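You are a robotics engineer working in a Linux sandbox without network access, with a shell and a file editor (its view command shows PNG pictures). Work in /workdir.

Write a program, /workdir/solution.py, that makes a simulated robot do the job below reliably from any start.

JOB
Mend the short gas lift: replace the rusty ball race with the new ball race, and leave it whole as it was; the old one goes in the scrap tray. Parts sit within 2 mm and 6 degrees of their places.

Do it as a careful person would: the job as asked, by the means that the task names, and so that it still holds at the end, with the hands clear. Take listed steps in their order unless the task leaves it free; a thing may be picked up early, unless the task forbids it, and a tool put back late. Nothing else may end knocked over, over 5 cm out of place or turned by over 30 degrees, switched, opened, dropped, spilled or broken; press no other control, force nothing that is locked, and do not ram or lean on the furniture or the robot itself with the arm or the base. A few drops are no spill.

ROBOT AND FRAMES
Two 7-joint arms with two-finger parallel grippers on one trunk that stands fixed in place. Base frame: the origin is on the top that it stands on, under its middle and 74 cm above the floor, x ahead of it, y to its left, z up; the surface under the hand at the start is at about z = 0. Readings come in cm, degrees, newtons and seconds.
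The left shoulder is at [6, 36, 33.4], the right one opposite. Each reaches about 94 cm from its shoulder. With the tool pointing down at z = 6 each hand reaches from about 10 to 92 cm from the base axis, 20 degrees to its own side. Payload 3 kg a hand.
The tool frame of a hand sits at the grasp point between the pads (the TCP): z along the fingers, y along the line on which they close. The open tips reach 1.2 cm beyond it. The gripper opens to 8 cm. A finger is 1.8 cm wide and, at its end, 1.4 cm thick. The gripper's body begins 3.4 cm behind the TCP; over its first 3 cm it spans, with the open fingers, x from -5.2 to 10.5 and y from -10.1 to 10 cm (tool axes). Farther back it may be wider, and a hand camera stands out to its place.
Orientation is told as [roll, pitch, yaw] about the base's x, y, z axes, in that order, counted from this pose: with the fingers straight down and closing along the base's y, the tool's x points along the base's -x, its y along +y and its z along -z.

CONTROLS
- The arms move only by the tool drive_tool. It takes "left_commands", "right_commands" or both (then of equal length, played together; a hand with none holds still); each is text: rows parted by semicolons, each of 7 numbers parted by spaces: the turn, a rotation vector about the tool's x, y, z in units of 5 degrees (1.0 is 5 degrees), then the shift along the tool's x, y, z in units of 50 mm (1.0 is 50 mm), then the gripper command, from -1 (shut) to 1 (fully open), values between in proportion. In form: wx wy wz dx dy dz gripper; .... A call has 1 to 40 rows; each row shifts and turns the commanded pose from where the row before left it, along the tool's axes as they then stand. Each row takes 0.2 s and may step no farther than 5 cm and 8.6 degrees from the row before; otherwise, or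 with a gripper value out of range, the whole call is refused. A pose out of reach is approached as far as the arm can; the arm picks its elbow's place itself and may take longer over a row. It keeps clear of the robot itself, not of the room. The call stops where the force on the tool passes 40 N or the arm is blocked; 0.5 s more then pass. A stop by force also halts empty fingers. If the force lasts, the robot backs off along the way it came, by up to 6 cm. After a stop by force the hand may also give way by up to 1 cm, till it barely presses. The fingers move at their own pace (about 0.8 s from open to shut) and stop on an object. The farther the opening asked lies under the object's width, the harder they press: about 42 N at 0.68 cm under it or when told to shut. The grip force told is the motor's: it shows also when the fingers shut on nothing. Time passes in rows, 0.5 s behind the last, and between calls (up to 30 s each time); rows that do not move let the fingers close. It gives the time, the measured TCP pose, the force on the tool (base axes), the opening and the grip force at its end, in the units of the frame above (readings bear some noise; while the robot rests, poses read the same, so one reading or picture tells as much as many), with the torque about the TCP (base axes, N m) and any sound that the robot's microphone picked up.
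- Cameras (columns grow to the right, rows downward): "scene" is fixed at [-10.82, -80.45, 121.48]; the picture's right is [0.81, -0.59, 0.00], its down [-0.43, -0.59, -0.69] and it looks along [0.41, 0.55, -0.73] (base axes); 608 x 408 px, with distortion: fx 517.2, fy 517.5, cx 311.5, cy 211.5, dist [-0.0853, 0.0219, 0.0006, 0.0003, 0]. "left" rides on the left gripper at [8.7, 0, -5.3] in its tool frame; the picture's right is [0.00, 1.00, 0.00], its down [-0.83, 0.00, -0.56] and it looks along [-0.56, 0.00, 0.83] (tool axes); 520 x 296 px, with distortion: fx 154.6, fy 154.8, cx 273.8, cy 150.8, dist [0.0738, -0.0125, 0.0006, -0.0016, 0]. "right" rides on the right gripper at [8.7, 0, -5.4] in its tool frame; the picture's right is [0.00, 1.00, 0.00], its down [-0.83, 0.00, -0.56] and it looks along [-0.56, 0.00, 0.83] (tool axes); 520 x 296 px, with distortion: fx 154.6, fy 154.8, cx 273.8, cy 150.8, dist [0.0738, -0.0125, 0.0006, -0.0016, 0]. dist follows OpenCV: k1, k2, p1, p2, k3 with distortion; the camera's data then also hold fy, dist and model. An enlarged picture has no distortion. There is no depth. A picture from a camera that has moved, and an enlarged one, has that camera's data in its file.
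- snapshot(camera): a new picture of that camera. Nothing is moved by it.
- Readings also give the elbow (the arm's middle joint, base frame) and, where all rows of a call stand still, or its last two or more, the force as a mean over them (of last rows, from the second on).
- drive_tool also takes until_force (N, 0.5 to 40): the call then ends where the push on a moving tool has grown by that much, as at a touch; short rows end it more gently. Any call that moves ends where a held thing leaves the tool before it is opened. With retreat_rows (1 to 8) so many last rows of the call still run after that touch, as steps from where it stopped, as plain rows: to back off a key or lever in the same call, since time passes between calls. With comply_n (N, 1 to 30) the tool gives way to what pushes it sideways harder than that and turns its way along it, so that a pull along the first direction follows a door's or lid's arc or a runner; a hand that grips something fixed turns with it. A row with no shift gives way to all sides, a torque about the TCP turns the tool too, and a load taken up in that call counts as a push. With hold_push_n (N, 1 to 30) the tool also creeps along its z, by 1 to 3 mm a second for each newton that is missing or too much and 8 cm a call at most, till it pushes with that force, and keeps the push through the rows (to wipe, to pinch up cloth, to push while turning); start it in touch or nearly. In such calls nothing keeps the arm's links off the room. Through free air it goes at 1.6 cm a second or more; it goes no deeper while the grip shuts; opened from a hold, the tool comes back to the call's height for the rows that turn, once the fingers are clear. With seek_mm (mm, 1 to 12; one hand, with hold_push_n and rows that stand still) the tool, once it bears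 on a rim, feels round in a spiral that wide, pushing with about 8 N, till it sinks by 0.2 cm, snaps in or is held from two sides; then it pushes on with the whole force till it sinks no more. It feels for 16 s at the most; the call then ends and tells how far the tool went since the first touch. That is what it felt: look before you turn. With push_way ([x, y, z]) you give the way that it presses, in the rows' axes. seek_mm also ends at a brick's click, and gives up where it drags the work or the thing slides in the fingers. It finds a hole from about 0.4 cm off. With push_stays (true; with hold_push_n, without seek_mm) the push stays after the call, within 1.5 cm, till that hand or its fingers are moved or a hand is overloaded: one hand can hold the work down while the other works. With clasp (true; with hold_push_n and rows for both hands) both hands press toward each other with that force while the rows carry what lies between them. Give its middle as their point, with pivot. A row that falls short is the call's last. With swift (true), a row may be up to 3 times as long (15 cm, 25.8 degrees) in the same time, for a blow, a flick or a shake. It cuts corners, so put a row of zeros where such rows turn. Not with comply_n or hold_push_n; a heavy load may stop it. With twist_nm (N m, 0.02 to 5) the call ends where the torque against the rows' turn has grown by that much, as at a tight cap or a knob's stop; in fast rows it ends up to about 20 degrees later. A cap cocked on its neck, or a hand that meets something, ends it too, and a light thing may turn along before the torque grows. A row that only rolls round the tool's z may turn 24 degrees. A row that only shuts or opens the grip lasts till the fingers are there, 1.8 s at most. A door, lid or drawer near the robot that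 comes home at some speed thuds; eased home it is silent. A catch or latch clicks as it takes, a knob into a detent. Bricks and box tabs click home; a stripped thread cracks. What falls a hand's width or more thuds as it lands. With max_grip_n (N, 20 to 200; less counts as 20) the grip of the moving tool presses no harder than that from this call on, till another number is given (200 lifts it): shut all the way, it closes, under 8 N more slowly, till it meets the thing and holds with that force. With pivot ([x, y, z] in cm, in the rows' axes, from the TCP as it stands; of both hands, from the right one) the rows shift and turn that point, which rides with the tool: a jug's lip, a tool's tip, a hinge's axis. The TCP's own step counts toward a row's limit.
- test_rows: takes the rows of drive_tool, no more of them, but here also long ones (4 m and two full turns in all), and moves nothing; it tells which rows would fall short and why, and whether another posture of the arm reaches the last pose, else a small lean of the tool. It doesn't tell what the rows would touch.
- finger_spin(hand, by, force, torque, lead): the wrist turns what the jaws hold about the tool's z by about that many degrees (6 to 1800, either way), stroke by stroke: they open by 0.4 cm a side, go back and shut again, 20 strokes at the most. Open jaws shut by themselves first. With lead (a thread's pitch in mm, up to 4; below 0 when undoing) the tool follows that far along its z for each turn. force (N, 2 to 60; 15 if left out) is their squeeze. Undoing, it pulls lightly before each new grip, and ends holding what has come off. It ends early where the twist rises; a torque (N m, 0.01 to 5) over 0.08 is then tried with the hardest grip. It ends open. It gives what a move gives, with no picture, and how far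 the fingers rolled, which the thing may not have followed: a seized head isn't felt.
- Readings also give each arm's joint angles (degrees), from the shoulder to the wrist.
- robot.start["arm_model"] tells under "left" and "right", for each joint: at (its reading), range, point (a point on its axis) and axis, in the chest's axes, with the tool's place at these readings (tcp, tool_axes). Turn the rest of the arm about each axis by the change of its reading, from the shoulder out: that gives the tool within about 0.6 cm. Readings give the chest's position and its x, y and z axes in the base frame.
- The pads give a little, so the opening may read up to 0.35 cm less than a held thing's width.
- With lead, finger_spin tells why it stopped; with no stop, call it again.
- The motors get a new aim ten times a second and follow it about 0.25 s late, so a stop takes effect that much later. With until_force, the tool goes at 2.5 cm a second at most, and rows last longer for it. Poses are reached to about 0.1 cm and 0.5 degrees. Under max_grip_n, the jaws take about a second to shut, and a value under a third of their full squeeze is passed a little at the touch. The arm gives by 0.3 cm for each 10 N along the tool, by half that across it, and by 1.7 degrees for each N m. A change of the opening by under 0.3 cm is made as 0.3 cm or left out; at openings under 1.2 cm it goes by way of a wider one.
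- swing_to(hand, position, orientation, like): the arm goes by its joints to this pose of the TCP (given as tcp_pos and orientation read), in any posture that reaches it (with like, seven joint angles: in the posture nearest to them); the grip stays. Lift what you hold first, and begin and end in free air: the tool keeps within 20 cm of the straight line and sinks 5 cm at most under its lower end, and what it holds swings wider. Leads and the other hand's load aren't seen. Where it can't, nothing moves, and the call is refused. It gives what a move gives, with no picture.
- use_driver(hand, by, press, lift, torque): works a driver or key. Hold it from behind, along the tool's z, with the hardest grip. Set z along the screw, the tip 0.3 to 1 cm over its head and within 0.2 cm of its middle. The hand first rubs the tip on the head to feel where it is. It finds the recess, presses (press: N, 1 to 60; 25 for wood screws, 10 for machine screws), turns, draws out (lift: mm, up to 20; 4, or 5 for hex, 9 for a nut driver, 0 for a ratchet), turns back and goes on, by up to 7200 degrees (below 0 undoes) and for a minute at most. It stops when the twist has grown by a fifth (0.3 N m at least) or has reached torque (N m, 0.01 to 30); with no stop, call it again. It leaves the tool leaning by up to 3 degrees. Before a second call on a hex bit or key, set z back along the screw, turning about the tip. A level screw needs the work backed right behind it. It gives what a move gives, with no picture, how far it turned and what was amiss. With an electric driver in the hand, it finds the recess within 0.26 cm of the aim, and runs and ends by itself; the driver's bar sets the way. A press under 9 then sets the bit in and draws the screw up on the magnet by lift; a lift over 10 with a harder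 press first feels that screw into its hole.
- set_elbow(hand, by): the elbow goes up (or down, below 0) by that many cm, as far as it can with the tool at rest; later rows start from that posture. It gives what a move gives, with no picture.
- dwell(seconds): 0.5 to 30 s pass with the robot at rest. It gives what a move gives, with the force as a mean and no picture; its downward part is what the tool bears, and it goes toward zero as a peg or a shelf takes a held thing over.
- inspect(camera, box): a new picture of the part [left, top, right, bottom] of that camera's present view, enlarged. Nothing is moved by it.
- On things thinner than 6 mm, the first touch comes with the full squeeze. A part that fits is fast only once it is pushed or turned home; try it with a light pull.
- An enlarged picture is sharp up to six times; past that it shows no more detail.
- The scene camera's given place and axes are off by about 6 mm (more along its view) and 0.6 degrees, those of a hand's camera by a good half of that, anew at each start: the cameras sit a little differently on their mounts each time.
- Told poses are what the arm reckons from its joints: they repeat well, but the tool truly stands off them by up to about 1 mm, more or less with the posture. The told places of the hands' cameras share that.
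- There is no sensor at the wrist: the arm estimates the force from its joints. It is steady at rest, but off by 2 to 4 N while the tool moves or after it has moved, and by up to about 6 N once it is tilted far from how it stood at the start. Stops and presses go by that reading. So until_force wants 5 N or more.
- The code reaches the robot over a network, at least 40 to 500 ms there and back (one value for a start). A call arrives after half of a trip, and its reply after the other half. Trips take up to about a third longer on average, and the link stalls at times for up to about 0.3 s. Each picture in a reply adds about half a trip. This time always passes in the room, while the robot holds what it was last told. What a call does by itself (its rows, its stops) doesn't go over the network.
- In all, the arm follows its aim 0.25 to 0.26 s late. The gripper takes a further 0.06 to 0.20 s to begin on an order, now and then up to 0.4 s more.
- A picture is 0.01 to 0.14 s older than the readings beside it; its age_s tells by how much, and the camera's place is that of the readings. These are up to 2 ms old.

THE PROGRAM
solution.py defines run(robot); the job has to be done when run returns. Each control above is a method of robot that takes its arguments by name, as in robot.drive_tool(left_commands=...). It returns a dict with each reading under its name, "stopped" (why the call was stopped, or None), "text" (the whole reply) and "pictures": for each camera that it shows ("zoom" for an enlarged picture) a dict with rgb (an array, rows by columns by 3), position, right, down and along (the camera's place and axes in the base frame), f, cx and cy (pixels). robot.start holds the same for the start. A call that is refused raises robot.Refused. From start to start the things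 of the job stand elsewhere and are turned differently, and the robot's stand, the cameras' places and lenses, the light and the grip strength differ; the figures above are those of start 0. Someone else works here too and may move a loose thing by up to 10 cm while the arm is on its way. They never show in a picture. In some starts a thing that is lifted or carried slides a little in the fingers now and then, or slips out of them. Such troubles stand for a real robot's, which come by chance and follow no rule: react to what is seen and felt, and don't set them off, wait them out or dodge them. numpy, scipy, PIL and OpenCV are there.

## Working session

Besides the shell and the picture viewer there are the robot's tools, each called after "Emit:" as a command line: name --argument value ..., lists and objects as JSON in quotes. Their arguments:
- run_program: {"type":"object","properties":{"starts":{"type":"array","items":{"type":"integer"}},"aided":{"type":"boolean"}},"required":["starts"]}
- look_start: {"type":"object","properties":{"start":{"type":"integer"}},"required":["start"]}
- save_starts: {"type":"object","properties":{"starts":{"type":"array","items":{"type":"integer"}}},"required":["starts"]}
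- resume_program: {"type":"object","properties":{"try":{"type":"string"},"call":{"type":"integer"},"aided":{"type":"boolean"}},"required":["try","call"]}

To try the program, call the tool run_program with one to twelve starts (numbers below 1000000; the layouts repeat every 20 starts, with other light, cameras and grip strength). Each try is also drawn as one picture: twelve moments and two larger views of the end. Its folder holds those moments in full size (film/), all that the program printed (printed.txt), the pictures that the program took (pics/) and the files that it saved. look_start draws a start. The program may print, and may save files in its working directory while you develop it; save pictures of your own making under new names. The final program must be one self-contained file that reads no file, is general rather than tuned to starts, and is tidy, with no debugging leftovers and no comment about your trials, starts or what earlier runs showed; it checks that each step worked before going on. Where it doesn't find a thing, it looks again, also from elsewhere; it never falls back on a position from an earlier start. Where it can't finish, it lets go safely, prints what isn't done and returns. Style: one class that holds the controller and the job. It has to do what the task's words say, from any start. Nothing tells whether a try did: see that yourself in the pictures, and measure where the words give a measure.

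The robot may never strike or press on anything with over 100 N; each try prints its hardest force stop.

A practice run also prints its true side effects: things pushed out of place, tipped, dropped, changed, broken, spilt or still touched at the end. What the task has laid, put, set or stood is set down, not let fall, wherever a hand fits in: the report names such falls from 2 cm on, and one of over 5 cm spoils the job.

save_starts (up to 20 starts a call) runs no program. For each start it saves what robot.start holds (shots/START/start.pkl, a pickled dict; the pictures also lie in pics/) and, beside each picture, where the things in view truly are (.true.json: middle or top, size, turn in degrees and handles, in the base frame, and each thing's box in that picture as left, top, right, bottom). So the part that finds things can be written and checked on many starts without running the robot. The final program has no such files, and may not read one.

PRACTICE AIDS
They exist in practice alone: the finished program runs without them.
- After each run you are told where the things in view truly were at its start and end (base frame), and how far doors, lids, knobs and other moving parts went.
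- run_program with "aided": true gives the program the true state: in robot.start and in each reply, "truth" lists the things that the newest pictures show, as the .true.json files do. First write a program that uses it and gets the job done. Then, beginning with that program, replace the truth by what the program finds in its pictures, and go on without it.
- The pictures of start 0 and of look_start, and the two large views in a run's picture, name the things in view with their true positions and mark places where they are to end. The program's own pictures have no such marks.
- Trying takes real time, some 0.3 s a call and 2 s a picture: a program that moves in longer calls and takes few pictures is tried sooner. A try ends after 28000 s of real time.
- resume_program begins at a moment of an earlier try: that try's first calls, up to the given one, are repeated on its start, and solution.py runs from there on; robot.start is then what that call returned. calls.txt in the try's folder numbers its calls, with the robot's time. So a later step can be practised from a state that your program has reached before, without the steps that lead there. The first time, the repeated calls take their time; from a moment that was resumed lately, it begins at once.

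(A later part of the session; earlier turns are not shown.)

```bash
cd /workdir && ls && cat lib.py && cat vis.py
```

```text
a1.py
ana.py
e1.py
e10.py
e11.py
e2.py
e3.py
e4.py
e5.py
e6.py
e7.py
e8.py
e9.py
findcall.py
lib.py
mk.sh
mont.py
mounts.pkl
pics
runs
shots
solution.py
start0
t1.py
t2.py
t3.py
t4.py
v
vis.py
import numpy as np, cv2, json, pickle
from scipy.spatial.transform import Rotation as Rot
R0=np.diag([-1.0,1.0,-1.0])
def rpy2R(o): return Rot.from_euler('xyz',o,degrees=True).as_matrix()@R0
def R2rpy(R): return Rot.from_matrix(R@R0.T).as_euler('xyz',degrees=True)
class X:
    def __init__(s,robot):
        s.r=robot; s.last=dict(robot.start); s.g={'left':1.0,'right':1.0}; s.n=0
    def upd(s,d):
        s.last.update(d); return d
    def pose(s,h): return np.array(s.last[h+'_tcp_pos'],float), rpy2R(s.last[h+'_orientation'])
    def rows(s,h,p,R=None,g=None,step=4.0,ang=8.0,still=0):
        p0,Ra=s.pose(h)
        if R is None: R=Ra
        if g is not None: s.g[h]=g
        p=np.array(p,float); rv=Rot.from_matrix(Ra.T@R).as_rotvec()
        n=max(1,int(np.ceil(max(np.linalg.norm(p-p0)/step,np.degrees(np.linalg.norm(rv))/ang))))
        out=[];Rc=Ra
        for i in range(n):
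            d=Rc.T@((p-p0)/n)
            out.append(list(np.degrees(rv/n)/5)+list(d/5)+[s.g[h]])
            Rc=Rc@Rot.from_rotvec(rv/n).as_matrix()
        out+=[[0]*6+[s.g[h]]]*still
        return out
    def drive(s,h,rows,**k):
        t=';'.join(' '.join('%.5f'%v for v in r) for r in rows)
        return s.upd(s.r.drive_tool(**{h+'_commands':t},**k))
    def go(s,h,p,R=None,g=None,step=4.0,ang=8.0,still=0,**k):
        rows=s.rows(h,p,R,g,step,ang,still)
        for i in range(0,len(rows),40):
            d=s.drive(h,rows[i:i+40],**k)
            if d['stopped']: break
        s.say(h,'go %s'%np.round(p,2),d)
        return d
    def grip(s,h,w,n=1,**k):
        s.g[h]=max(-1,min(1,w/4-1))
        d=s.drive(h,[[0]*6+[s.g[h]]]*n,**k); s.say(h,'grip %.2f'%w,d); return d
    def say(s,h,m,d):
        L=s.last
        print('t=%.1f'%L['time'],h,m,'->',L[h+'_tcp_pos'],L[h+'_orientation'],'F',L[h+'_wrist_force'],'M',L[h+'_moment'],'w',L[h+'_grip_width'],L[h+'_grip_force'],'E',L[h+'_elbow'],'stop',(d.get('stopped') or '')[:150],[l for l in d['text'].split('\n') if l.startswith('heard')],flush=True)
    def save(s,name,p):
        cv2.imwrite(name+'.png',p['rgb'][:,:,::-1])
        json.dump({k:(v.tolist() if hasattr(v,'tolist') else v) for k,v in p.items() if k!='rgb'},open(name+'.json','w'))
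    def snap(s,cam,name=None):
        d=s.upd(s.r.snapshot(camera=cam)); p=d['pictures'][cam]
        if name: s.save(name,p)
        return p
    def zoom(s,cam,box,name=None):
        d=s.upd(s.r.inspect(camera=cam,box=[int(round(b)) for b in box])); p=d['pictures']['zoom']
        if name: s.save(name,p)
        return p
def proj(p,X):
    X=np.atleast_2d(np.array(X,float))-np.array(p['position'])
    x=X@np.array(p['right']);y=X@np.array(p['down']);z=X@np.array(p['along'])
    x,y=x/z,y/z
    if p.get('dist') is not None:
        k1,k2,p1,p2,k3=p['dist']; r2=x*x+y*y; k=1+k1*r2+k2*r2**2+k3*r2**3
        x,y=x*k+2*p1*x*y+p2*(r2+2*x*x),y*k+p1*(r2+2*y*y)+2*p2*x*y
    return np.stack([p['f']*x+p['cx'],p.get('fy',p['f'])*y+p['cy']],1)
def ray(p,uv):
    uv=np.atleast_2d(np.array(uv,float))
    K=np.array([[p['f'],0,p['cx']],[0,p.get('fy',p['f']),p['cy']],[0,0,1]])
    n=cv2.undistortPoints(uv[:,None,:],K,np.array(p['dist']) if p.get('dist') is not None else None)[:,0]
    return n[:,:1]*np.array(p['right'])+n[:,1:]*np.array(p['down'])+np.array(p['along'])
def onz(p,uv,z):
    d=ray(p,uv); o=np.array(p['position']); return o+d*((z-o[2])/d[:,2:3])
def load(name):
    p=json.load(open(name+'.json')); p['rgb']=cv2.imread(name+'.png')[:,:,::-1].copy(); return p
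def zat(x,cam,P,name,half=43,p=None):
    if p is None:
        if cam=='scene': p=x.r.start['pictures']['scene']
        else:
            t,R=x.pose(cam)
            p=dict(position=t+R@np.array([8.7,0,-5.35]),right=R@np.array([0,1.,0]),down=R@np.array([-.827,0,-.562]),along=R@np.array([-.562,0,.827]),f=154.6,cx=273.8,cy=150.8,dist=[0.0738,-0.0125,0.0006,-0.0016,0])
    W,H=(608,408) if cam=='scene' else (520,296)
    u,v=proj(p,P)[0]; hv=half*H/W
    u=np.clip(u,half,W-half); v=np.clip(v,hv,H-hv)
    return x.zoom(cam,[u-half,v-hv,u+half,v+hv],name)
def tr(x,*names):
    for t in x.last.get('truth',[]):
        if not names or any(n in t['name'] for n in names): print('   T',t['name'],t.get('centre',t.get('top')),t['size'],'tilt',t.get('tilt'),t.get('foot_top_z'))
def fine(x,h,p,R=None,**k):
    d=x.go(h,p,R,**k)
    if not d['stopped'] and np.linalg.norm(x.pose(h)[0]-p)>0.04: d=x.go(h,p,R,still=1)
    return d
def fk(m,q):
    R=np.eye(3);t=np.zeros(3);pts=[]
    for a,p,d in zip(m['axis'],m['point'],np.radians(np.array(q)-m['at'])):
        a=np.array(a)/np.linalg.norm(a);p=np.array(p);pts.append(R@p+t)
        S=Rot.from_rotvec(a*d).as_matrix(); t=t+R@(p-S@p); R=R@S
    return R@np.array(m['tcp'])+t,R@np.array(m['tool_axes']).T,pts
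def ik(x,h,p,R):
    from scipy.optimize import least_squares
    m=x.r.start['arm_model'][h]; c=np.array(x.r.start['chest position'])
    az=np.degrees(np.arctan2(p[1]-m['point'][0][1],p[0]-m['point'][0][0]))*m['axis'][0][2]
    def res(q):
        t,Q,_=fk(m,q); return np.r_[t+c-p,20*Rot.from_matrix(Q.T@R).as_rotvec(),q[2]]
    return least_squares(res,[az,15,0,110,0,60,az]).x
def swing(x,h,p,R):
    q=ik(x,h,np.array(p,float),R)
    d=x.upd(x.r.swing_to(hand=h,position=[float(v) for v in p],orientation=[float(v) for v in R2rpy(R)],like=[float(v) for v in q]))
    x.say(h,'swing %s'%np.round(p,2),d); print('     like',q.round(0),'got',d[h+'_joint angles']); return d
def step(x,h,dp,n=1,still=0,**k):
    R=x.pose(h)[1]; r=[[0,0,0]+list(R.T@np.array(dp,float)/5/n)+[x.g[h]]]*n+[[0]*6+[x.g[h]]]*still
    p0=x.pose(h)[0]; d=x.drive(h,r,**k); print('t=%.1f step'%d['time'],dp,n,still,'moved',(x.pose(h)[0]-p0).round(2),'at',d[h+'_tcp_pos'],d[h+'_orientation'],d[h+'_wrist_force'],d['stopped'])
import numpy as np, cv2, json, glob
from scipy.optimize import least_squares
from lib import load, rpy2R
class V:
    def __init__(s,name,mount=np.zeros(3)):
        p=load(name[:-4] if name.endswith('.png') else name); s.p=p; s.name=name
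        s.tcp=np.array(p['tcp']); s.R=rpy2R(p['ori']); s.w=p['w']; s.truth=p['truth']
        s.eye=np.array(p['position'])+s.R@mount; s.axes=np.array([p['right'],p['down'],p['along']]); s.f=p['f']; s.c=np.array([p['cx'],p['cy']]); s.rgb=p['rgb']
        img=cv2.GaussianBlur(np.sqrt(s.rgb.astype(np.float32)+4),(0,0),1.2)
        s.img=img
        gx=cv2.Sobel(img,-1,1,0,scale=1/8); gy=cv2.Sobel(img,-1,0,1,scale=1/8)
        s.J=np.dstack([(gx*gx).sum(2),(gx*gy).sum(2),(gy*gy).sum(2)])
        tr=s.J[...,0]+s.J[...,2]; s.noise=np.sqrt(np.median(tr))
        s.AB=np.dstack([s.J[...,0]-s.J[...,2],2*s.J[...,1]])/(tr+(2.5*s.noise+0.02)**2)[...,None]
    def proj(s,P):
        q=(P-s.eye)@s.axes.T; return s.f*q[...,:2]/q[...,2:]+s.c
    def normals(s,P,T):
        u=s.proj(P); t=s.proj(P+0.01*T)-u; t/=np.linalg.norm(t,axis=-1,keepdims=True)+1e-12
        return u,np.stack([-t[...,1],t[...,0]],-1)
    def sample(s,m,u):
        sh=u.shape[:-1]; u=u.reshape(-1,u.shape[-2],2).astype(np.float32)
        return cv2.remap(m,u,None,cv2.INTER_LINEAR,borderMode=cv2.BORDER_CONSTANT).reshape(sh+(-1,))
    def edges(s,P,T,reach):
        u,n=s.normals(P,T); k=np.arange(-reach-1,reach+1.01,0.5)
        J=s.sample(s.J,u[:,None]+k[None,:,None]*n[:,None]); nx,ny=n[:,:1],n[:,1:]
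        e=np.sqrt(np.maximum(J[...,0]*nx*nx+2*J[...,1]*nx*ny+J[...,2]*ny*ny,0)); t=np.sqrt(np.maximum(J[...,0]+J[...,2]-e*e,0))
        peak=(e[:,1:-1]>=e[:,:-2])&(e[:,1:-1]>e[:,2:])&(e[:,1:-1]>2*t[:,1:-1])
        val=peak*e[:,1:-1]/(e[:,1:-1]+4*s.noise+0.05)*np.exp(-0.5*(k[1:-1]/reach)**2)
        i=val.argmax(1)+1; r=np.arange(len(i)); a,b,c=e[r,i-1],e[r,i],e[r,i+1]
        off=k[i]+0.25*(a-c)/np.minimum(a-2*b+c,-1e-9)*(val.max(1)>0)
        return u+off[:,None]*n,n,val.max(1)
    def T(s,name,near=None):
        c=[t for t in s.truth if t['name']==name]
        if near is not None: c.sort(key=lambda t:np.linalg.norm(np.array(t['centre'])-near))
        return c[0] if c else None
def scan(v,P,T,shifts,blur):
    AB=cv2.GaussianBlur(v.AB,(0,0),blur); out=[]
    for i in range(0,len(shifts),4000):
        u,n=v.normals(P[None]+shifts[i:i+4000,None],T[None]); m=v.sample(AB,u)
        out.append((m[...,0]*(n[...,0]**2-n[...,1]**2)+m[...,1]*2*n[...,0]*n[...,1]).mean(1))
    return np.concatenate(out)
def grid(*axes): return np.stack(np.meshgrid(*axes,indexing='ij'),-1).reshape(-1,len(axes))
def refine(views,model,x,prior=None,reaches=(6,3,2)):
    x=np.array(x,float); x0=x.copy()
    for reach in reaches:
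        obs=[v.edges(*model(v,x),reach) for v in views]
        def res(y):
            r=[np.sqrt(w)*((v.proj(model(v,y,x)[0])-q)*n).sum(1) for v,(q,n,w) in zip(views,obs)]
            return np.concatenate(r+([prior(y)] if prior else []))
        sol=least_squares(res,x,loss='cauchy',f_scale=0.6); x=sol.x
    good=np.concatenate([(np.abs(((v.proj(model(v,x)[0])-q)*n).sum(1))<1.2)&(w>0.2) for v,(q,n,w) in zip(views,[v.edges(*model(v,x),2) for v in views])])
    return x,good.mean()
def draw(v,P,name,scale=2):
    im=cv2.resize(v.rgb[:,:,::-1].copy(),None,fx=scale,fy=scale,interpolation=cv2.INTER_CUBIC)
    for u in v.proj(P): cv2.circle(im,tuple(np.round((u+0.5)*scale-0.5).astype(int).tolist()),1,(0,255,0),-1)
    cv2.imwrite(name,im)
RUNS=sorted(glob.glob('runs/012_*')+glob.glob('runs/010_*'))
PAD=dict(hx=0.83,t1=0.81,t2=0.68,zt=-0.5,cx=0.0)
def pad_outline(v,side,g=PAD):
    s=np.linspace(0,1,30)[:,None]; y=v.w/2
    segs=[([g['hx'],y+g['t1'],g['zt']+0.1],[g['hx'],y+g['t1'],g['zt']+1.3]),([g['hx']-0.1,y+g['t2'],g['zt']],[0.1-g['hx'],y+g['t2'],g['zt']]),([-g['hx'],y+0.08,g['zt']],[-g['hx'],y+0.6,g['zt']])]
    P=np.concatenate([(np.array(a)*(1-s)+np.array(b)*s)[::k] for (a,b),k in zip(segs,(1,1,3))])*[1,side,1]+[g['cx'],0,0]
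    T=np.concatenate([((np.array(b)-a)+0*s)[::k] for (a,b),k in zip(segs,(1,1,3))])*[1,side,1]
    return v.tcp+P@v.R.T,T@v.R.T
def calibrate(d,g=PAD):
    vs=[V(glob.glob(d+'/*_fo1.png')[0]),V(glob.glob(d+'/*_fo2.png')[0])]; vs[0].side=1; vs[1].side=-1
    a=np.arange(-0.8,0.81,0.06); G=grid(a,a,a)
    sc=sum(scan(v,*pad_outline(v,v.side,g),-G@v.R.T,3) for v in vs)
    def model(v,x,_=None):
        P,T=pad_outline(v,v.side,g); return P-v.R@x,T
    x,q=refine(vs,model,G[sc.argmax()]); return x,q,sc.max()/2
def body(profile,hole,c,axis,eye,n=60):
    axis=np.array(axis,float); e1=np.cross(axis,[0.3,1,0.1] if abs(axis[1])<0.7 else [1,0.1,0.3]); e1/=np.linalg.norm(e1); e2=np.cross(axis,e1)
    a=np.linspace(0,2*np.pi,n,endpoint=False)[:,None]; out=np.cos(a)*e1+np.sin(a)*e2; along=np.cross(axis,out)
    pr=np.array([(0,profile[0][1])]+list(profile)+[(0,profile[-1][1])],float); d=np.diff(pr,axis=0); N=np.stack([d[:,1],-d[:,0]],1)/np.linalg.norm(d,axis=1)[:,None]
    P=[];T=[]
    for i in range(1,len(pr)-1):
        p=c+pr[i,0]*out+pr[i,1]*axis; f=[((N[j,0]*out+N[j,1]*axis)*(eye-p)).sum(1)>0 for j in (i-1,i)]
        keep=(f[0]^f[1])|(f[0]&f[1]&(N[i-1]@N[i]<0.5)); P.append(p[keep]);T.append(along[keep])
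        if i<len(pr)-2 and d[i,1]>0.4:
            g=((N[i,0]*out+N[i,1]*axis)*(eye-p)).sum(1); m=int(d[i,1]/pr[i,0]*n/6.3)+1; s=(np.arange(m)[:,None]+0.5)/m
            for k in np.nonzero(g*np.roll(g,-1)<0)[0]:
                o=out[k]+(out[(k+1)%n]-out[k])*g[k]/(g[k]-g[(k+1)%n]); o/=np.linalg.norm(o); t=d[i,0]*o+d[i,1]*axis
                P.append(c+pr[i,0]*o+pr[i,1]*axis+s*t); T.append(t/np.linalg.norm(t)+0*s)
    if hole and (eye-c)@axis>pr[-1,1]: P.append(c+hole*out[::3]+pr[-1,1]*axis); T.append(along[::3])
    return np.concatenate(P),np.concatenate(T)
from scipy.spatial.transform import Rotation as Rot
def remount(v,m):
    if not hasattr(v,'eye0'): v.eye0=v.eye.copy(); v.axes0=v.axes.copy(); v.f0=v.f
    v.eye=v.eye0+v.R@m[:3]; v.axes=Rot.from_rotvec(np.radians(m[3:6])).as_matrix()@v.axes0; v.f=v.f0*(1+(m[6] if len(m)>6 else 0)); return v
def calibrate(d,g=PAD):
    vs=[V(glob.glob(d+'/*_%s.png'%t)[0]) for t in ('fo1','fo2','fs','fs')]
    a=np.arange(-1.1,1.11,0.1); G=grid(a,a,a); sc=0
    for v,side in zip(vs,(1,-1,1,-1)):
        v.side=side; P,T=pad_outline(v,side,g); L=cv2.GaussianBlur(np.log(v.rgb.mean(2,dtype=np.float32)+5),(0,0),3)
        inner=P-v.R@[0,0.13*side,0]; outer=P+v.R@[0,0.13*side,0]
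        sc=sc+np.clip(v.sample(L,v.proj(outer[None,:60]-(G@v.R.T)[:,None]))-v.sample(L,v.proj(inner[None,:60]-(G@v.R.T)[:,None])),-1,1).mean((1,2))
    def model(v,x,_=None):
        remount(v,x); return pad_outline(v,v.side,g)
    x=np.r_[G[sc.argmax()],0,0,0]
    for reach in (10,5,3,2):
        obs=[v.edges(*model(v,x),reach) for v in vs]
        def res(y):
            r=[]
            for v,(q,n,w) in zip(vs,obs):
                P=model(v,y)[0]; r.append(np.sqrt(w)*((v.proj(P)-q)*n).sum(1))
            return np.concatenate(r+[y[3:]*1.5])
        s=least_squares(res,x,loss='cauchy',f_scale=reach/3); x=s.x
    return x,np.mean(np.abs(s.fun)<1),sc.max()/4,np.sqrt(np.mean(s.fun**2))
```

```bash
cd /workdir && cat a1.py && cat t2.py t4.py && ls runs && ls runs/012_start2 | head -150
```

```text
D=rpy2R([0,0,0]); H='left'; TIP=1.2
class Lost(Exception): pass
class A(X):
    def __init__(s,r):
        super().__init__(r); s.aim=s.pose(H)[0]; s.k=0; s.log=[]
    def T(s,name,near=None):
        c=[t for t in s.last['truth'] if t['name']==name]
        if near is not None: c.sort(key=lambda t:np.linalg.norm(np.array(t['centre'])-near))
        return c[0] if c else None
    def rep(s,m,d):
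        L=s.last; hd=[l for l in d['text'].split('\n') if l.startswith('heard')]
        print('t=%.1f'%L['time'],m,L[H+'_tcp_pos'],L[H+'_orientation'],'F',L[H+'_wrist_force'],'w',L[H+'_grip_width'],L[H+'_grip_force'],(d.get('stopped') or '').replace('the force on the tool changed by as much as was asked; the commanded pose now lies on the row\'s line, as far along as the tool got','TOUCH')[:170],*hd)
    def sw(s,p):
        p=np.array(p,float); q=ik(s,H,p,D)
        d=s.upd(s.r.swing_to(hand=H,position=p.tolist(),orientation=[0,0,0],like=q.tolist())); s.aim=p if not d['stopped'] else s.pose(H)[0]
        s.rep('swing %s'%p.round(2),d); return d
    def mv(s,p,step=3.0,still=0,w=None,**k):
        if w is not None: s.g[H]=w/4-1
        p=np.array(p,float); v=p-s.aim; n=max(1,int(np.ceil(np.linalg.norm(v)/step)))
        d=s.drive(H,[[0,0,0]+list(D.T@v/5/n)+[s.g[H]]]*n+[[0]*6+[s.g[H]]]*still,**k)
        if not d['stopped']: s.aim=p
        elif "row's line" in d['stopped']: u=v/np.linalg.norm(v); s.aim=s.aim+u*((s.pose(H)[0]-s.aim)@u)
        else: s.aim=s.pose(H)[0]
        s.rep('move %s'%p.round(2),d); return d
    def z(s,z,**k): return s.mv([s.aim[0],s.aim[1],z],**k)
    def gr(s,w): return s.mv(s.aim,w=w)
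    def pic(s,name,P=None,half=43):
        s.k+=1; nm='%02d_%s'%(s.k,name)
        p=s.snap(H) if P is None else zat(s,H,P,None,half)
        p=dict(p,tcp=s.last[H+'_tcp_pos'],ori=s.last[H+'_orientation'],w=s.last[H+'_grip_width'],truth=s.last['truth']); s.save(nm,p)
    def held(s,name,tag):
        t=s.T(name,s.pose(H)[0]); c=np.array(t['centre'])-s.pose(H)[0] if t else None
        print('   HELD',tag,name,None if c is None else c.round(2),t and t['tilt'],'w',s.last[H+'_grip_width'],'thr',[t['centre'][2] for t in s.last['truth'] if t['name']=='thrust washer'])
        if s.last[H+'_grip_width']<1.5:
            s.r.dwell(seconds=2); s.pic('lost'); tr(s); raise Lost(name)
        return c
    def pick(s,name,c,r,h,tips,clear,tag):
        top=c[2]+h
        s.mv([c[0],c[1],max(top+2.0,clear-1.5)+TIP],w=2*r+1.2,still=1); s.pic(tag+'_pre',[c[0],c[1],top],55)
        t=s.T(name,np.array(c)); print('   SEEN',t and (t['centre'],t['tilt']))
        if t and np.linalg.norm(np.array(t['centre'][:2])-c[:2])>0.15: c=np.r_[t['centre'][:2],c[2]]; print('   MOVED'); s.mv([c[0],c[1],s.aim[2]])
        s.z(tips+TIP+0.6,step=1.5); s.z(tips+TIP,step=0.3,still=1); s.pic(tag+'_low',[c[0],c[1],top],55)
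        s.gr(0); s.held(name,'gripped')
        if 'cap' in name: s.z(s.aim[2]+1.3,step=0.3)
        s.z(clear+TIP+(tips-c[2]),step=1.0); s.held(name,'lifted'); s.pic(tag+'_held',s.pose(H)[0]+[0,0,-0.8],55)
    def park(s,name,xy,z,r,tag,tall=0):
        s.z(27+TIP+tall); s.held(name,'up'); s.sw([xy[0],xy[1],s.aim[2]]); s.held(name,'swung')
        s.z(z+TIP+tall+1.5,step=4); s.held(name,'down')
        s.z(z+TIP+tall-0.6,step=0.3,until_force=5); s.gr(2*r+1.2); s.z(s.aim[2]+4); s.pic(tag+'_parked',[xy[0],xy[1],z+tall],55)
        print('   PARKED',s.T(name,s.pose(H)[0])); s.z(27+TIP,step=4)
    def fit(s,name,L,bottom,r,h,tag,tall=0):
        s.z(27+TIP+tall); s.held(name,'up'); s.sw([L[0],L[1],s.aim[2]]); s.held(name,'swung')
        s.z(23.6+TIP+tall,step=2,still=1); c=s.held(name,'hover'); s.pic(tag+'_hover',s.pose(H)[0]+[0,0,-1.8],60)
        off=c[2]-h/2
        if tall: s.z(22.3+0.9-h-off+0.3,step=1.5)
        for i in range(5):
            d=s.z(bottom-off-0.4,step=0.3,until_force=6+2*i)
            if s.pose(H)[0][2]+off<bottom+0.25: break
            print('   STALL')
        if 'cap' in name:
            for f in (14,20,25,30):
                d=s.drive(H,[[0]*6+[-1]]*6,hold_push_n=f); s.rep('push %d'%f,d)
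                if 'snap' in d['text']: break
            s.held(name,'pressed'); s.gr(2*r+1.2); s.z(s.aim[2]+3); s.aim=s.pose(H)[0]; s.mv([L[0],L[1],s.aim[2]])
        s.gr(2*r+1.2); s.z(24.3+TIP); s.pic(tag+'_fitted',[L[0],L[1],bottom+h],55); print('   FITTED',s.T(name,np.array([L[0],L[1],bottom+h/2]))); s.z(27+TIP)
def run(robot):
    s=A(robot)
    L=np.array(s.T('outer tube')['centre']); y0=L[1]
    swing(s,'right',[28,-68,45],D)
    s.sw([40,y0+20,40]); s.pic('over')
    t=s.pose(H)[0]
    s.pic('fo1',t+[0,4.6,0]); s.pic('fo2',t+[0,-4.6,0]); s.gr(0); s.pic('fs',t); s.gr(4)
    s.sw([30,y0+14,32]); s.pic('over2')
    P={'cap':[46,y0+38],'end':[51,y0+38],'nyl':[56,y0+38],'thr':[41,y0+38],'tube':[50,y0+53],'tube2':[59,y0+53]}
    def on(z): return np.array([L[0],L[1],z])
    def above(xy): s.sw([xy[0],xy[1],27+TIP])
    try:
        above(L)
        s.pick('retaining cap',on(21.3),1.2,1.5,21.45,23.6,'cap'); s.park('retaining cap',P['cap'],0,1.2,'cap'); above(L)
        s.pick('end washer',on(20.8),1.4,0.4,20.88,23.6,'end'); s.park('end washer',P['end'],0,1.4,'end'); above(L)
        s.pick('nylon washer',on(20.5),1.7,0.3,20.53,23.6,'nyl'); s.park('nylon washer',P['nyl'],0,1.7,'nyl'); above(L)
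        s.pick('outer tube',on(10.5),2.5,10,18.4,23.6,'tube'); s.pic('stack_under',on(20)); s.park('outer tube',P['tube'],0,2.5,'tube',7.9); above(L)
        s.pic('stack',on(20)); print('   THRUST',[(t['centre'],t['tilt']) for t in s.last['truth'] if t['name']=='thrust washer'])
        stayed=abs(s.T('thrust washer',on(20.05))['centre'][2]-20.05)<0.2
        if stayed: s.pick('thrust washer',on(19.9),1.25,0.3,19.96,23.6,'thr'); s.park('thrust washer',P['thr'],0,1.25,'thr'); above(L)
        s.pick('rusty ball race',on(19.4),1.25,0.5,19.52,23.6,'old')
        s.pic('seek'); tray=s.T('lift scrap')['top']; s.z(27+TIP); s.sw([tray[0],tray[1],s.aim[2]]); s.z(14); s.pic('tray'); print('   TRAY',tray,s.T('lift scrap'))
        s.park('rusty ball race',s.T('lift scrap')['top'][:2],1.3,1.25,'old')
        c=np.array([24,y0+13,1.7]); above(c); s.pic('new_far'); print('   NEW',s.T('new ball race')); c=np.array(s.T('new ball race')['centre'])-[0,0,0.3]
        s.pick('new ball race',c,1.25,0.5,1.6,4,'new'); s.fit('new ball race',L,19.4,1.25,0.5,'new')
        tube=P['tube']
        if not stayed:
            above(tube); s.pick('outer tube',np.r_[tube,0],2.5,10,7.9,2,'tubeb'); s.mv(np.r_[P['tube2'],s.aim[2]]); s.z(7.9+TIP+0.8); s.z(7.9+TIP-0.6,step=0.3,until_force=5); s.gr(6.5); s.z(27+TIP)
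            P['thr']=tube; tube=P['tube2']
        above(P['thr']); s.pic('thr_far'); print('   THRUST',[(t['centre'],t['tilt']) for t in s.last['truth'] if t['name']=='thrust washer'])
        c=s.T('thrust washer',np.r_[P['thr'],0])['centre']
        if c[2]>1: raise Lost('thrust not out')
        s.pick('thrust washer',np.r_[c[:2],0],1.25,0.3,0.04,3,'thrb'); s.fit('thrust washer',L,19.9,1.25,0.3,'thr')
        above(tube); s.pick('outer tube',np.r_[tube,0],2.5,10,7.9,2,'tubec'); s.fit('outer tube',L,10.5,2.5,10,'tube',7.9)
        for nm,k,r,h,b,tp in (('nylon washer','nyl',1.7,0.3,20.5,0.04),('end washer','end',1.4,0.4,20.8,0.04),('retaining cap','cap',1.2,1.5,21.25,0.2)):
            above(P[k]); s.pick(nm,np.r_[P[k],0],r,h,tp,3,k+'b'); s.fit(nm,L,b,r,h,k)
    except Lost as e:
        print('LOST',e); s.z(s.aim[2]+5); s.pic('lost2'); s.sw([38,y0+15,42]); s.pic('lost3'); print('\n'*2600); return
    s.sw([38,y0+10,38]); s.pic('end'); print('DONE'+'\n'*2600)
from vis import *
import pickle,time
M={}
for d in RUNS:
    t=time.time(); x,q,sc,rms=calibrate(d); M[d]=x; print(d,x.round(2),round(q,2),round(sc,2),round(rms,2),'%.1fs'%(time.time()-t))
pickle.dump(M,open('mounts.pkl','wb')); print(np.mean(list(M.values()),0))
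from vis import *
import pickle,sys
M=pickle.load(open('mounts.pkl','rb'))
PARTS={'cap':('retaining cap',1.2,1.5,0),'end':('end washer',1.4,.4,.45),'nyl':('nylon washer',1.7,.3,.45),'thr':('thrust washer',1.25,.3,.45),'old':('rusty ball race',1.25,.5,.45),'new':('new ball race',1.25,.5,.45)}
UP=np.array([0,0,1.])
def fit(v,r,h,hole,c0,span=0.6):
    prof=[(r,0),(r,h)]; P,T=body(prof,hole,c0,UP,v.eye); a=np.arange(-span,span+.01,0.04); G=grid(a,a,[0.]); sc=scan(v,P,T,G,2.5); c=c0+G[sc.argmax()]
    P,T=body(prof,hole,c,UP,v.eye)
    x,q=refine([v],lambda v,x,_=None:(P+x,T),np.zeros(3),lambda y:y[2:]*2); return c+x,q,sc.max()
for tag in sys.argv[1:]:
    name,r,h,hole=PARTS[tag[:3]]; E=[]
    for d in RUNS:
        for f in glob.glob(d+'/*_%s.png'%tag):
            v=remount(V(f),M[d]); t=v.T(name,v.tcp)
            if not t: continue
            c0=np.array(t['centre'])-[0,0,h/2]
            if c0[2]<0.3: c0[2]=0
            c,q,sc=fit(v,r,h,hole,c0); E.append(np.r_[c-c0,q,sc])
    E=np.array(E); print(tag,len(E),'mean',np.median(E,0).round(2),'sd',E.std(0).round(2),'min',E[:,3:].min(0).round(2))
    if len(sys.argv)==2: print(E.round(2))
002_start7
003_start7
004_start0
005_start0
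006_start0
007_start0
008_start0
009_start0
009_start1
010_start0
010_start1
010_start14
011_start0
012_start10
012_start11
012_start12
012_start13
012_start2
012_start3
012_start4
012_start5
012_start6
012_start7
012_start8
012_start9
013_start6
014_start13
015_start12
016_start13
017_start13
018_start6
019_start13
020_start6
021_start13
022_start10
023_start11
024_start8
025_start1
01_over.json
01_over.png
02_fo1.json
02_fo1.png
03_fo2.json
03_fo2.png
04_fs.json
04_fs.png
05_over2.json
05_over2.png
06_cap_pre.json
06_cap_pre.png
07_cap_low.json
07_cap_low.png
08_cap_held.json
08_cap_held.png
09_cap_parked.json
09_cap_parked.png
10_end_pre.json
10_end_pre.png
11_end_low.json
11_end_low.png
12_end_held.json
12_end_held.png
13_end_parked.json
13_end_parked.png
14_nyl_pre.json
14_nyl_pre.png
15_nyl_low.json
15_nyl_low.png
16_nyl_held.json
16_nyl_held.png
17_nyl_parked.json
17_nyl_parked.png
18_tube_pre.json
18_tube_pre.png
19_tube_low.json
19_tube_low.png
20_tube_held.json
20_tube_held.png
21_stack_under.json
21_stack_under.png
22_tube_parked.json
22_tube_parked.png
23_stack.json
23_stack.png
24_thr_pre.json
24_thr_pre.png
25_thr_low.json
25_thr_low.png
26_thr_held.json
26_thr_held.png
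27_thr_parked.json
27_thr_parked.png
28_old_pre.json
28_old_pre.png
29_old_low.json
29_old_low.png
30_old_held.json
30_old_held.png
31_seek.json
31_seek.png
32_tray.json
32_tray.png
33_old_parked.json
33_old_parked.png
34_new_far.json
34_new_far.png
35_new_pre.json
35_new_pre.png
36_new_low.json
36_new_low.png
37_new_held.json
37_new_held.png
38_new_hover.json
38_new_hover.png
39_new_fitted.json
39_new_fitted.png
40_thr_far.json
40_thr_far.png
41_thrb_pre.json
41_thrb_pre.png
42_thrb_low.json
42_thrb_low.png
43_thrb_held.json
43_thrb_held.png
44_thr_hover.json
44_thr_hover.png
45_thr_fitted.json
45_thr_fitted.png
46_tubec_pre.json
46_tubec_pre.png
47_tubec_low.json
47_tubec_low.png
48_tubec_held.json
48_tubec_held.png
49_tube_hover.json
49_tube_hover.png
50_tube_fitted.json
50_tube_fitted.png
51_nylb_pre.json
51_nylb_pre.png
52_nylb_low.json
52_nylb_low.png
53_nylb_held.json
53_nylb_held.png
54_nyl_hover.json
54_nyl_hover.png
55_nyl_fitted.json
55_nyl_fitted.png
56_endb_pre.json
56_endb_pre.png
57_endb_low.json
57_endb_low.png
58_endb_held.json
58_endb_held.png
59_end_hover.json
59_end_hover.png
60_end_fitted.json
60_end_fitted.png
61_capb_pre.json
61_capb_pre.png
62_capb_low.json
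62_capb_low.png
63_capb_held.json
63_capb_held.png
64_cap_hover.json
64_cap_hover.png
65_cap_fitted.json
65_cap_fitted.png
66_end.json
66_end.png
calls.txt
film
film.png
pics
printed.txt
solution.py
```

```bash
cd /workdir && cat mont.py && d=runs/012_start2 && python3 mont.py v/m1.png 4 0.9 $d/01_over.png $d/02_fo1.png $d/03_fo2.png $d/04_fs.png $d/05_over2.png $d/06_cap_pre.png $d/07_cap_low.png $d/08_cap_held.png $d/09_cap_parked.png $d/10_end_pre.png $d/14_nyl_pre.png $d/18_tube_pre.png $d/20_tube_held.png $d/22_tube_parked.png $d/23_stack.png $d/24_thr_pre.png $d/28_old_pre.png $d/30_old_held.png $d/32_tray.png $d/35_new_pre.png $d/38_new_hover.png $d/44_thr_hover.png $d/49_tube_hover.png $d/64_cap_hover.png
```

```text
import sys,cv2,numpy as np
def mont(out,files,cols=3,scale=1.0,label=True):
    ims=[cv2.imread(f) if isinstance(f,str) else f for f in files]
    if scale!=1: ims=[cv2.resize(i,None,fx=scale,fy=scale,interpolation=cv2.INTER_CUBIC if scale>1 else cv2.INTER_AREA) for i in ims]
    H=max(i.shape[0] for i in ims);W=max(i.shape[1] for i in ims)
    rows=-(-len(ims)//cols); M=np.zeros((rows*H,cols*W,3),np.uint8)
    for k,i in enumerate(ims):
        y,x=k//cols*H,k%cols*W; M[y:y+i.shape[0],x:x+i.shape[1]]=i
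        if label and isinstance(files[k],str): cv2.putText(M,files[k].split('/')[-1][:-4],(x+3,y+14),0,0.5,(0,255,255),1)
    cv2.imwrite(out,M)
if __name__=='__main__':
    mont(sys.argv[1],sys.argv[4:],int(sys.argv[2]),float(sys.argv[3]))
```

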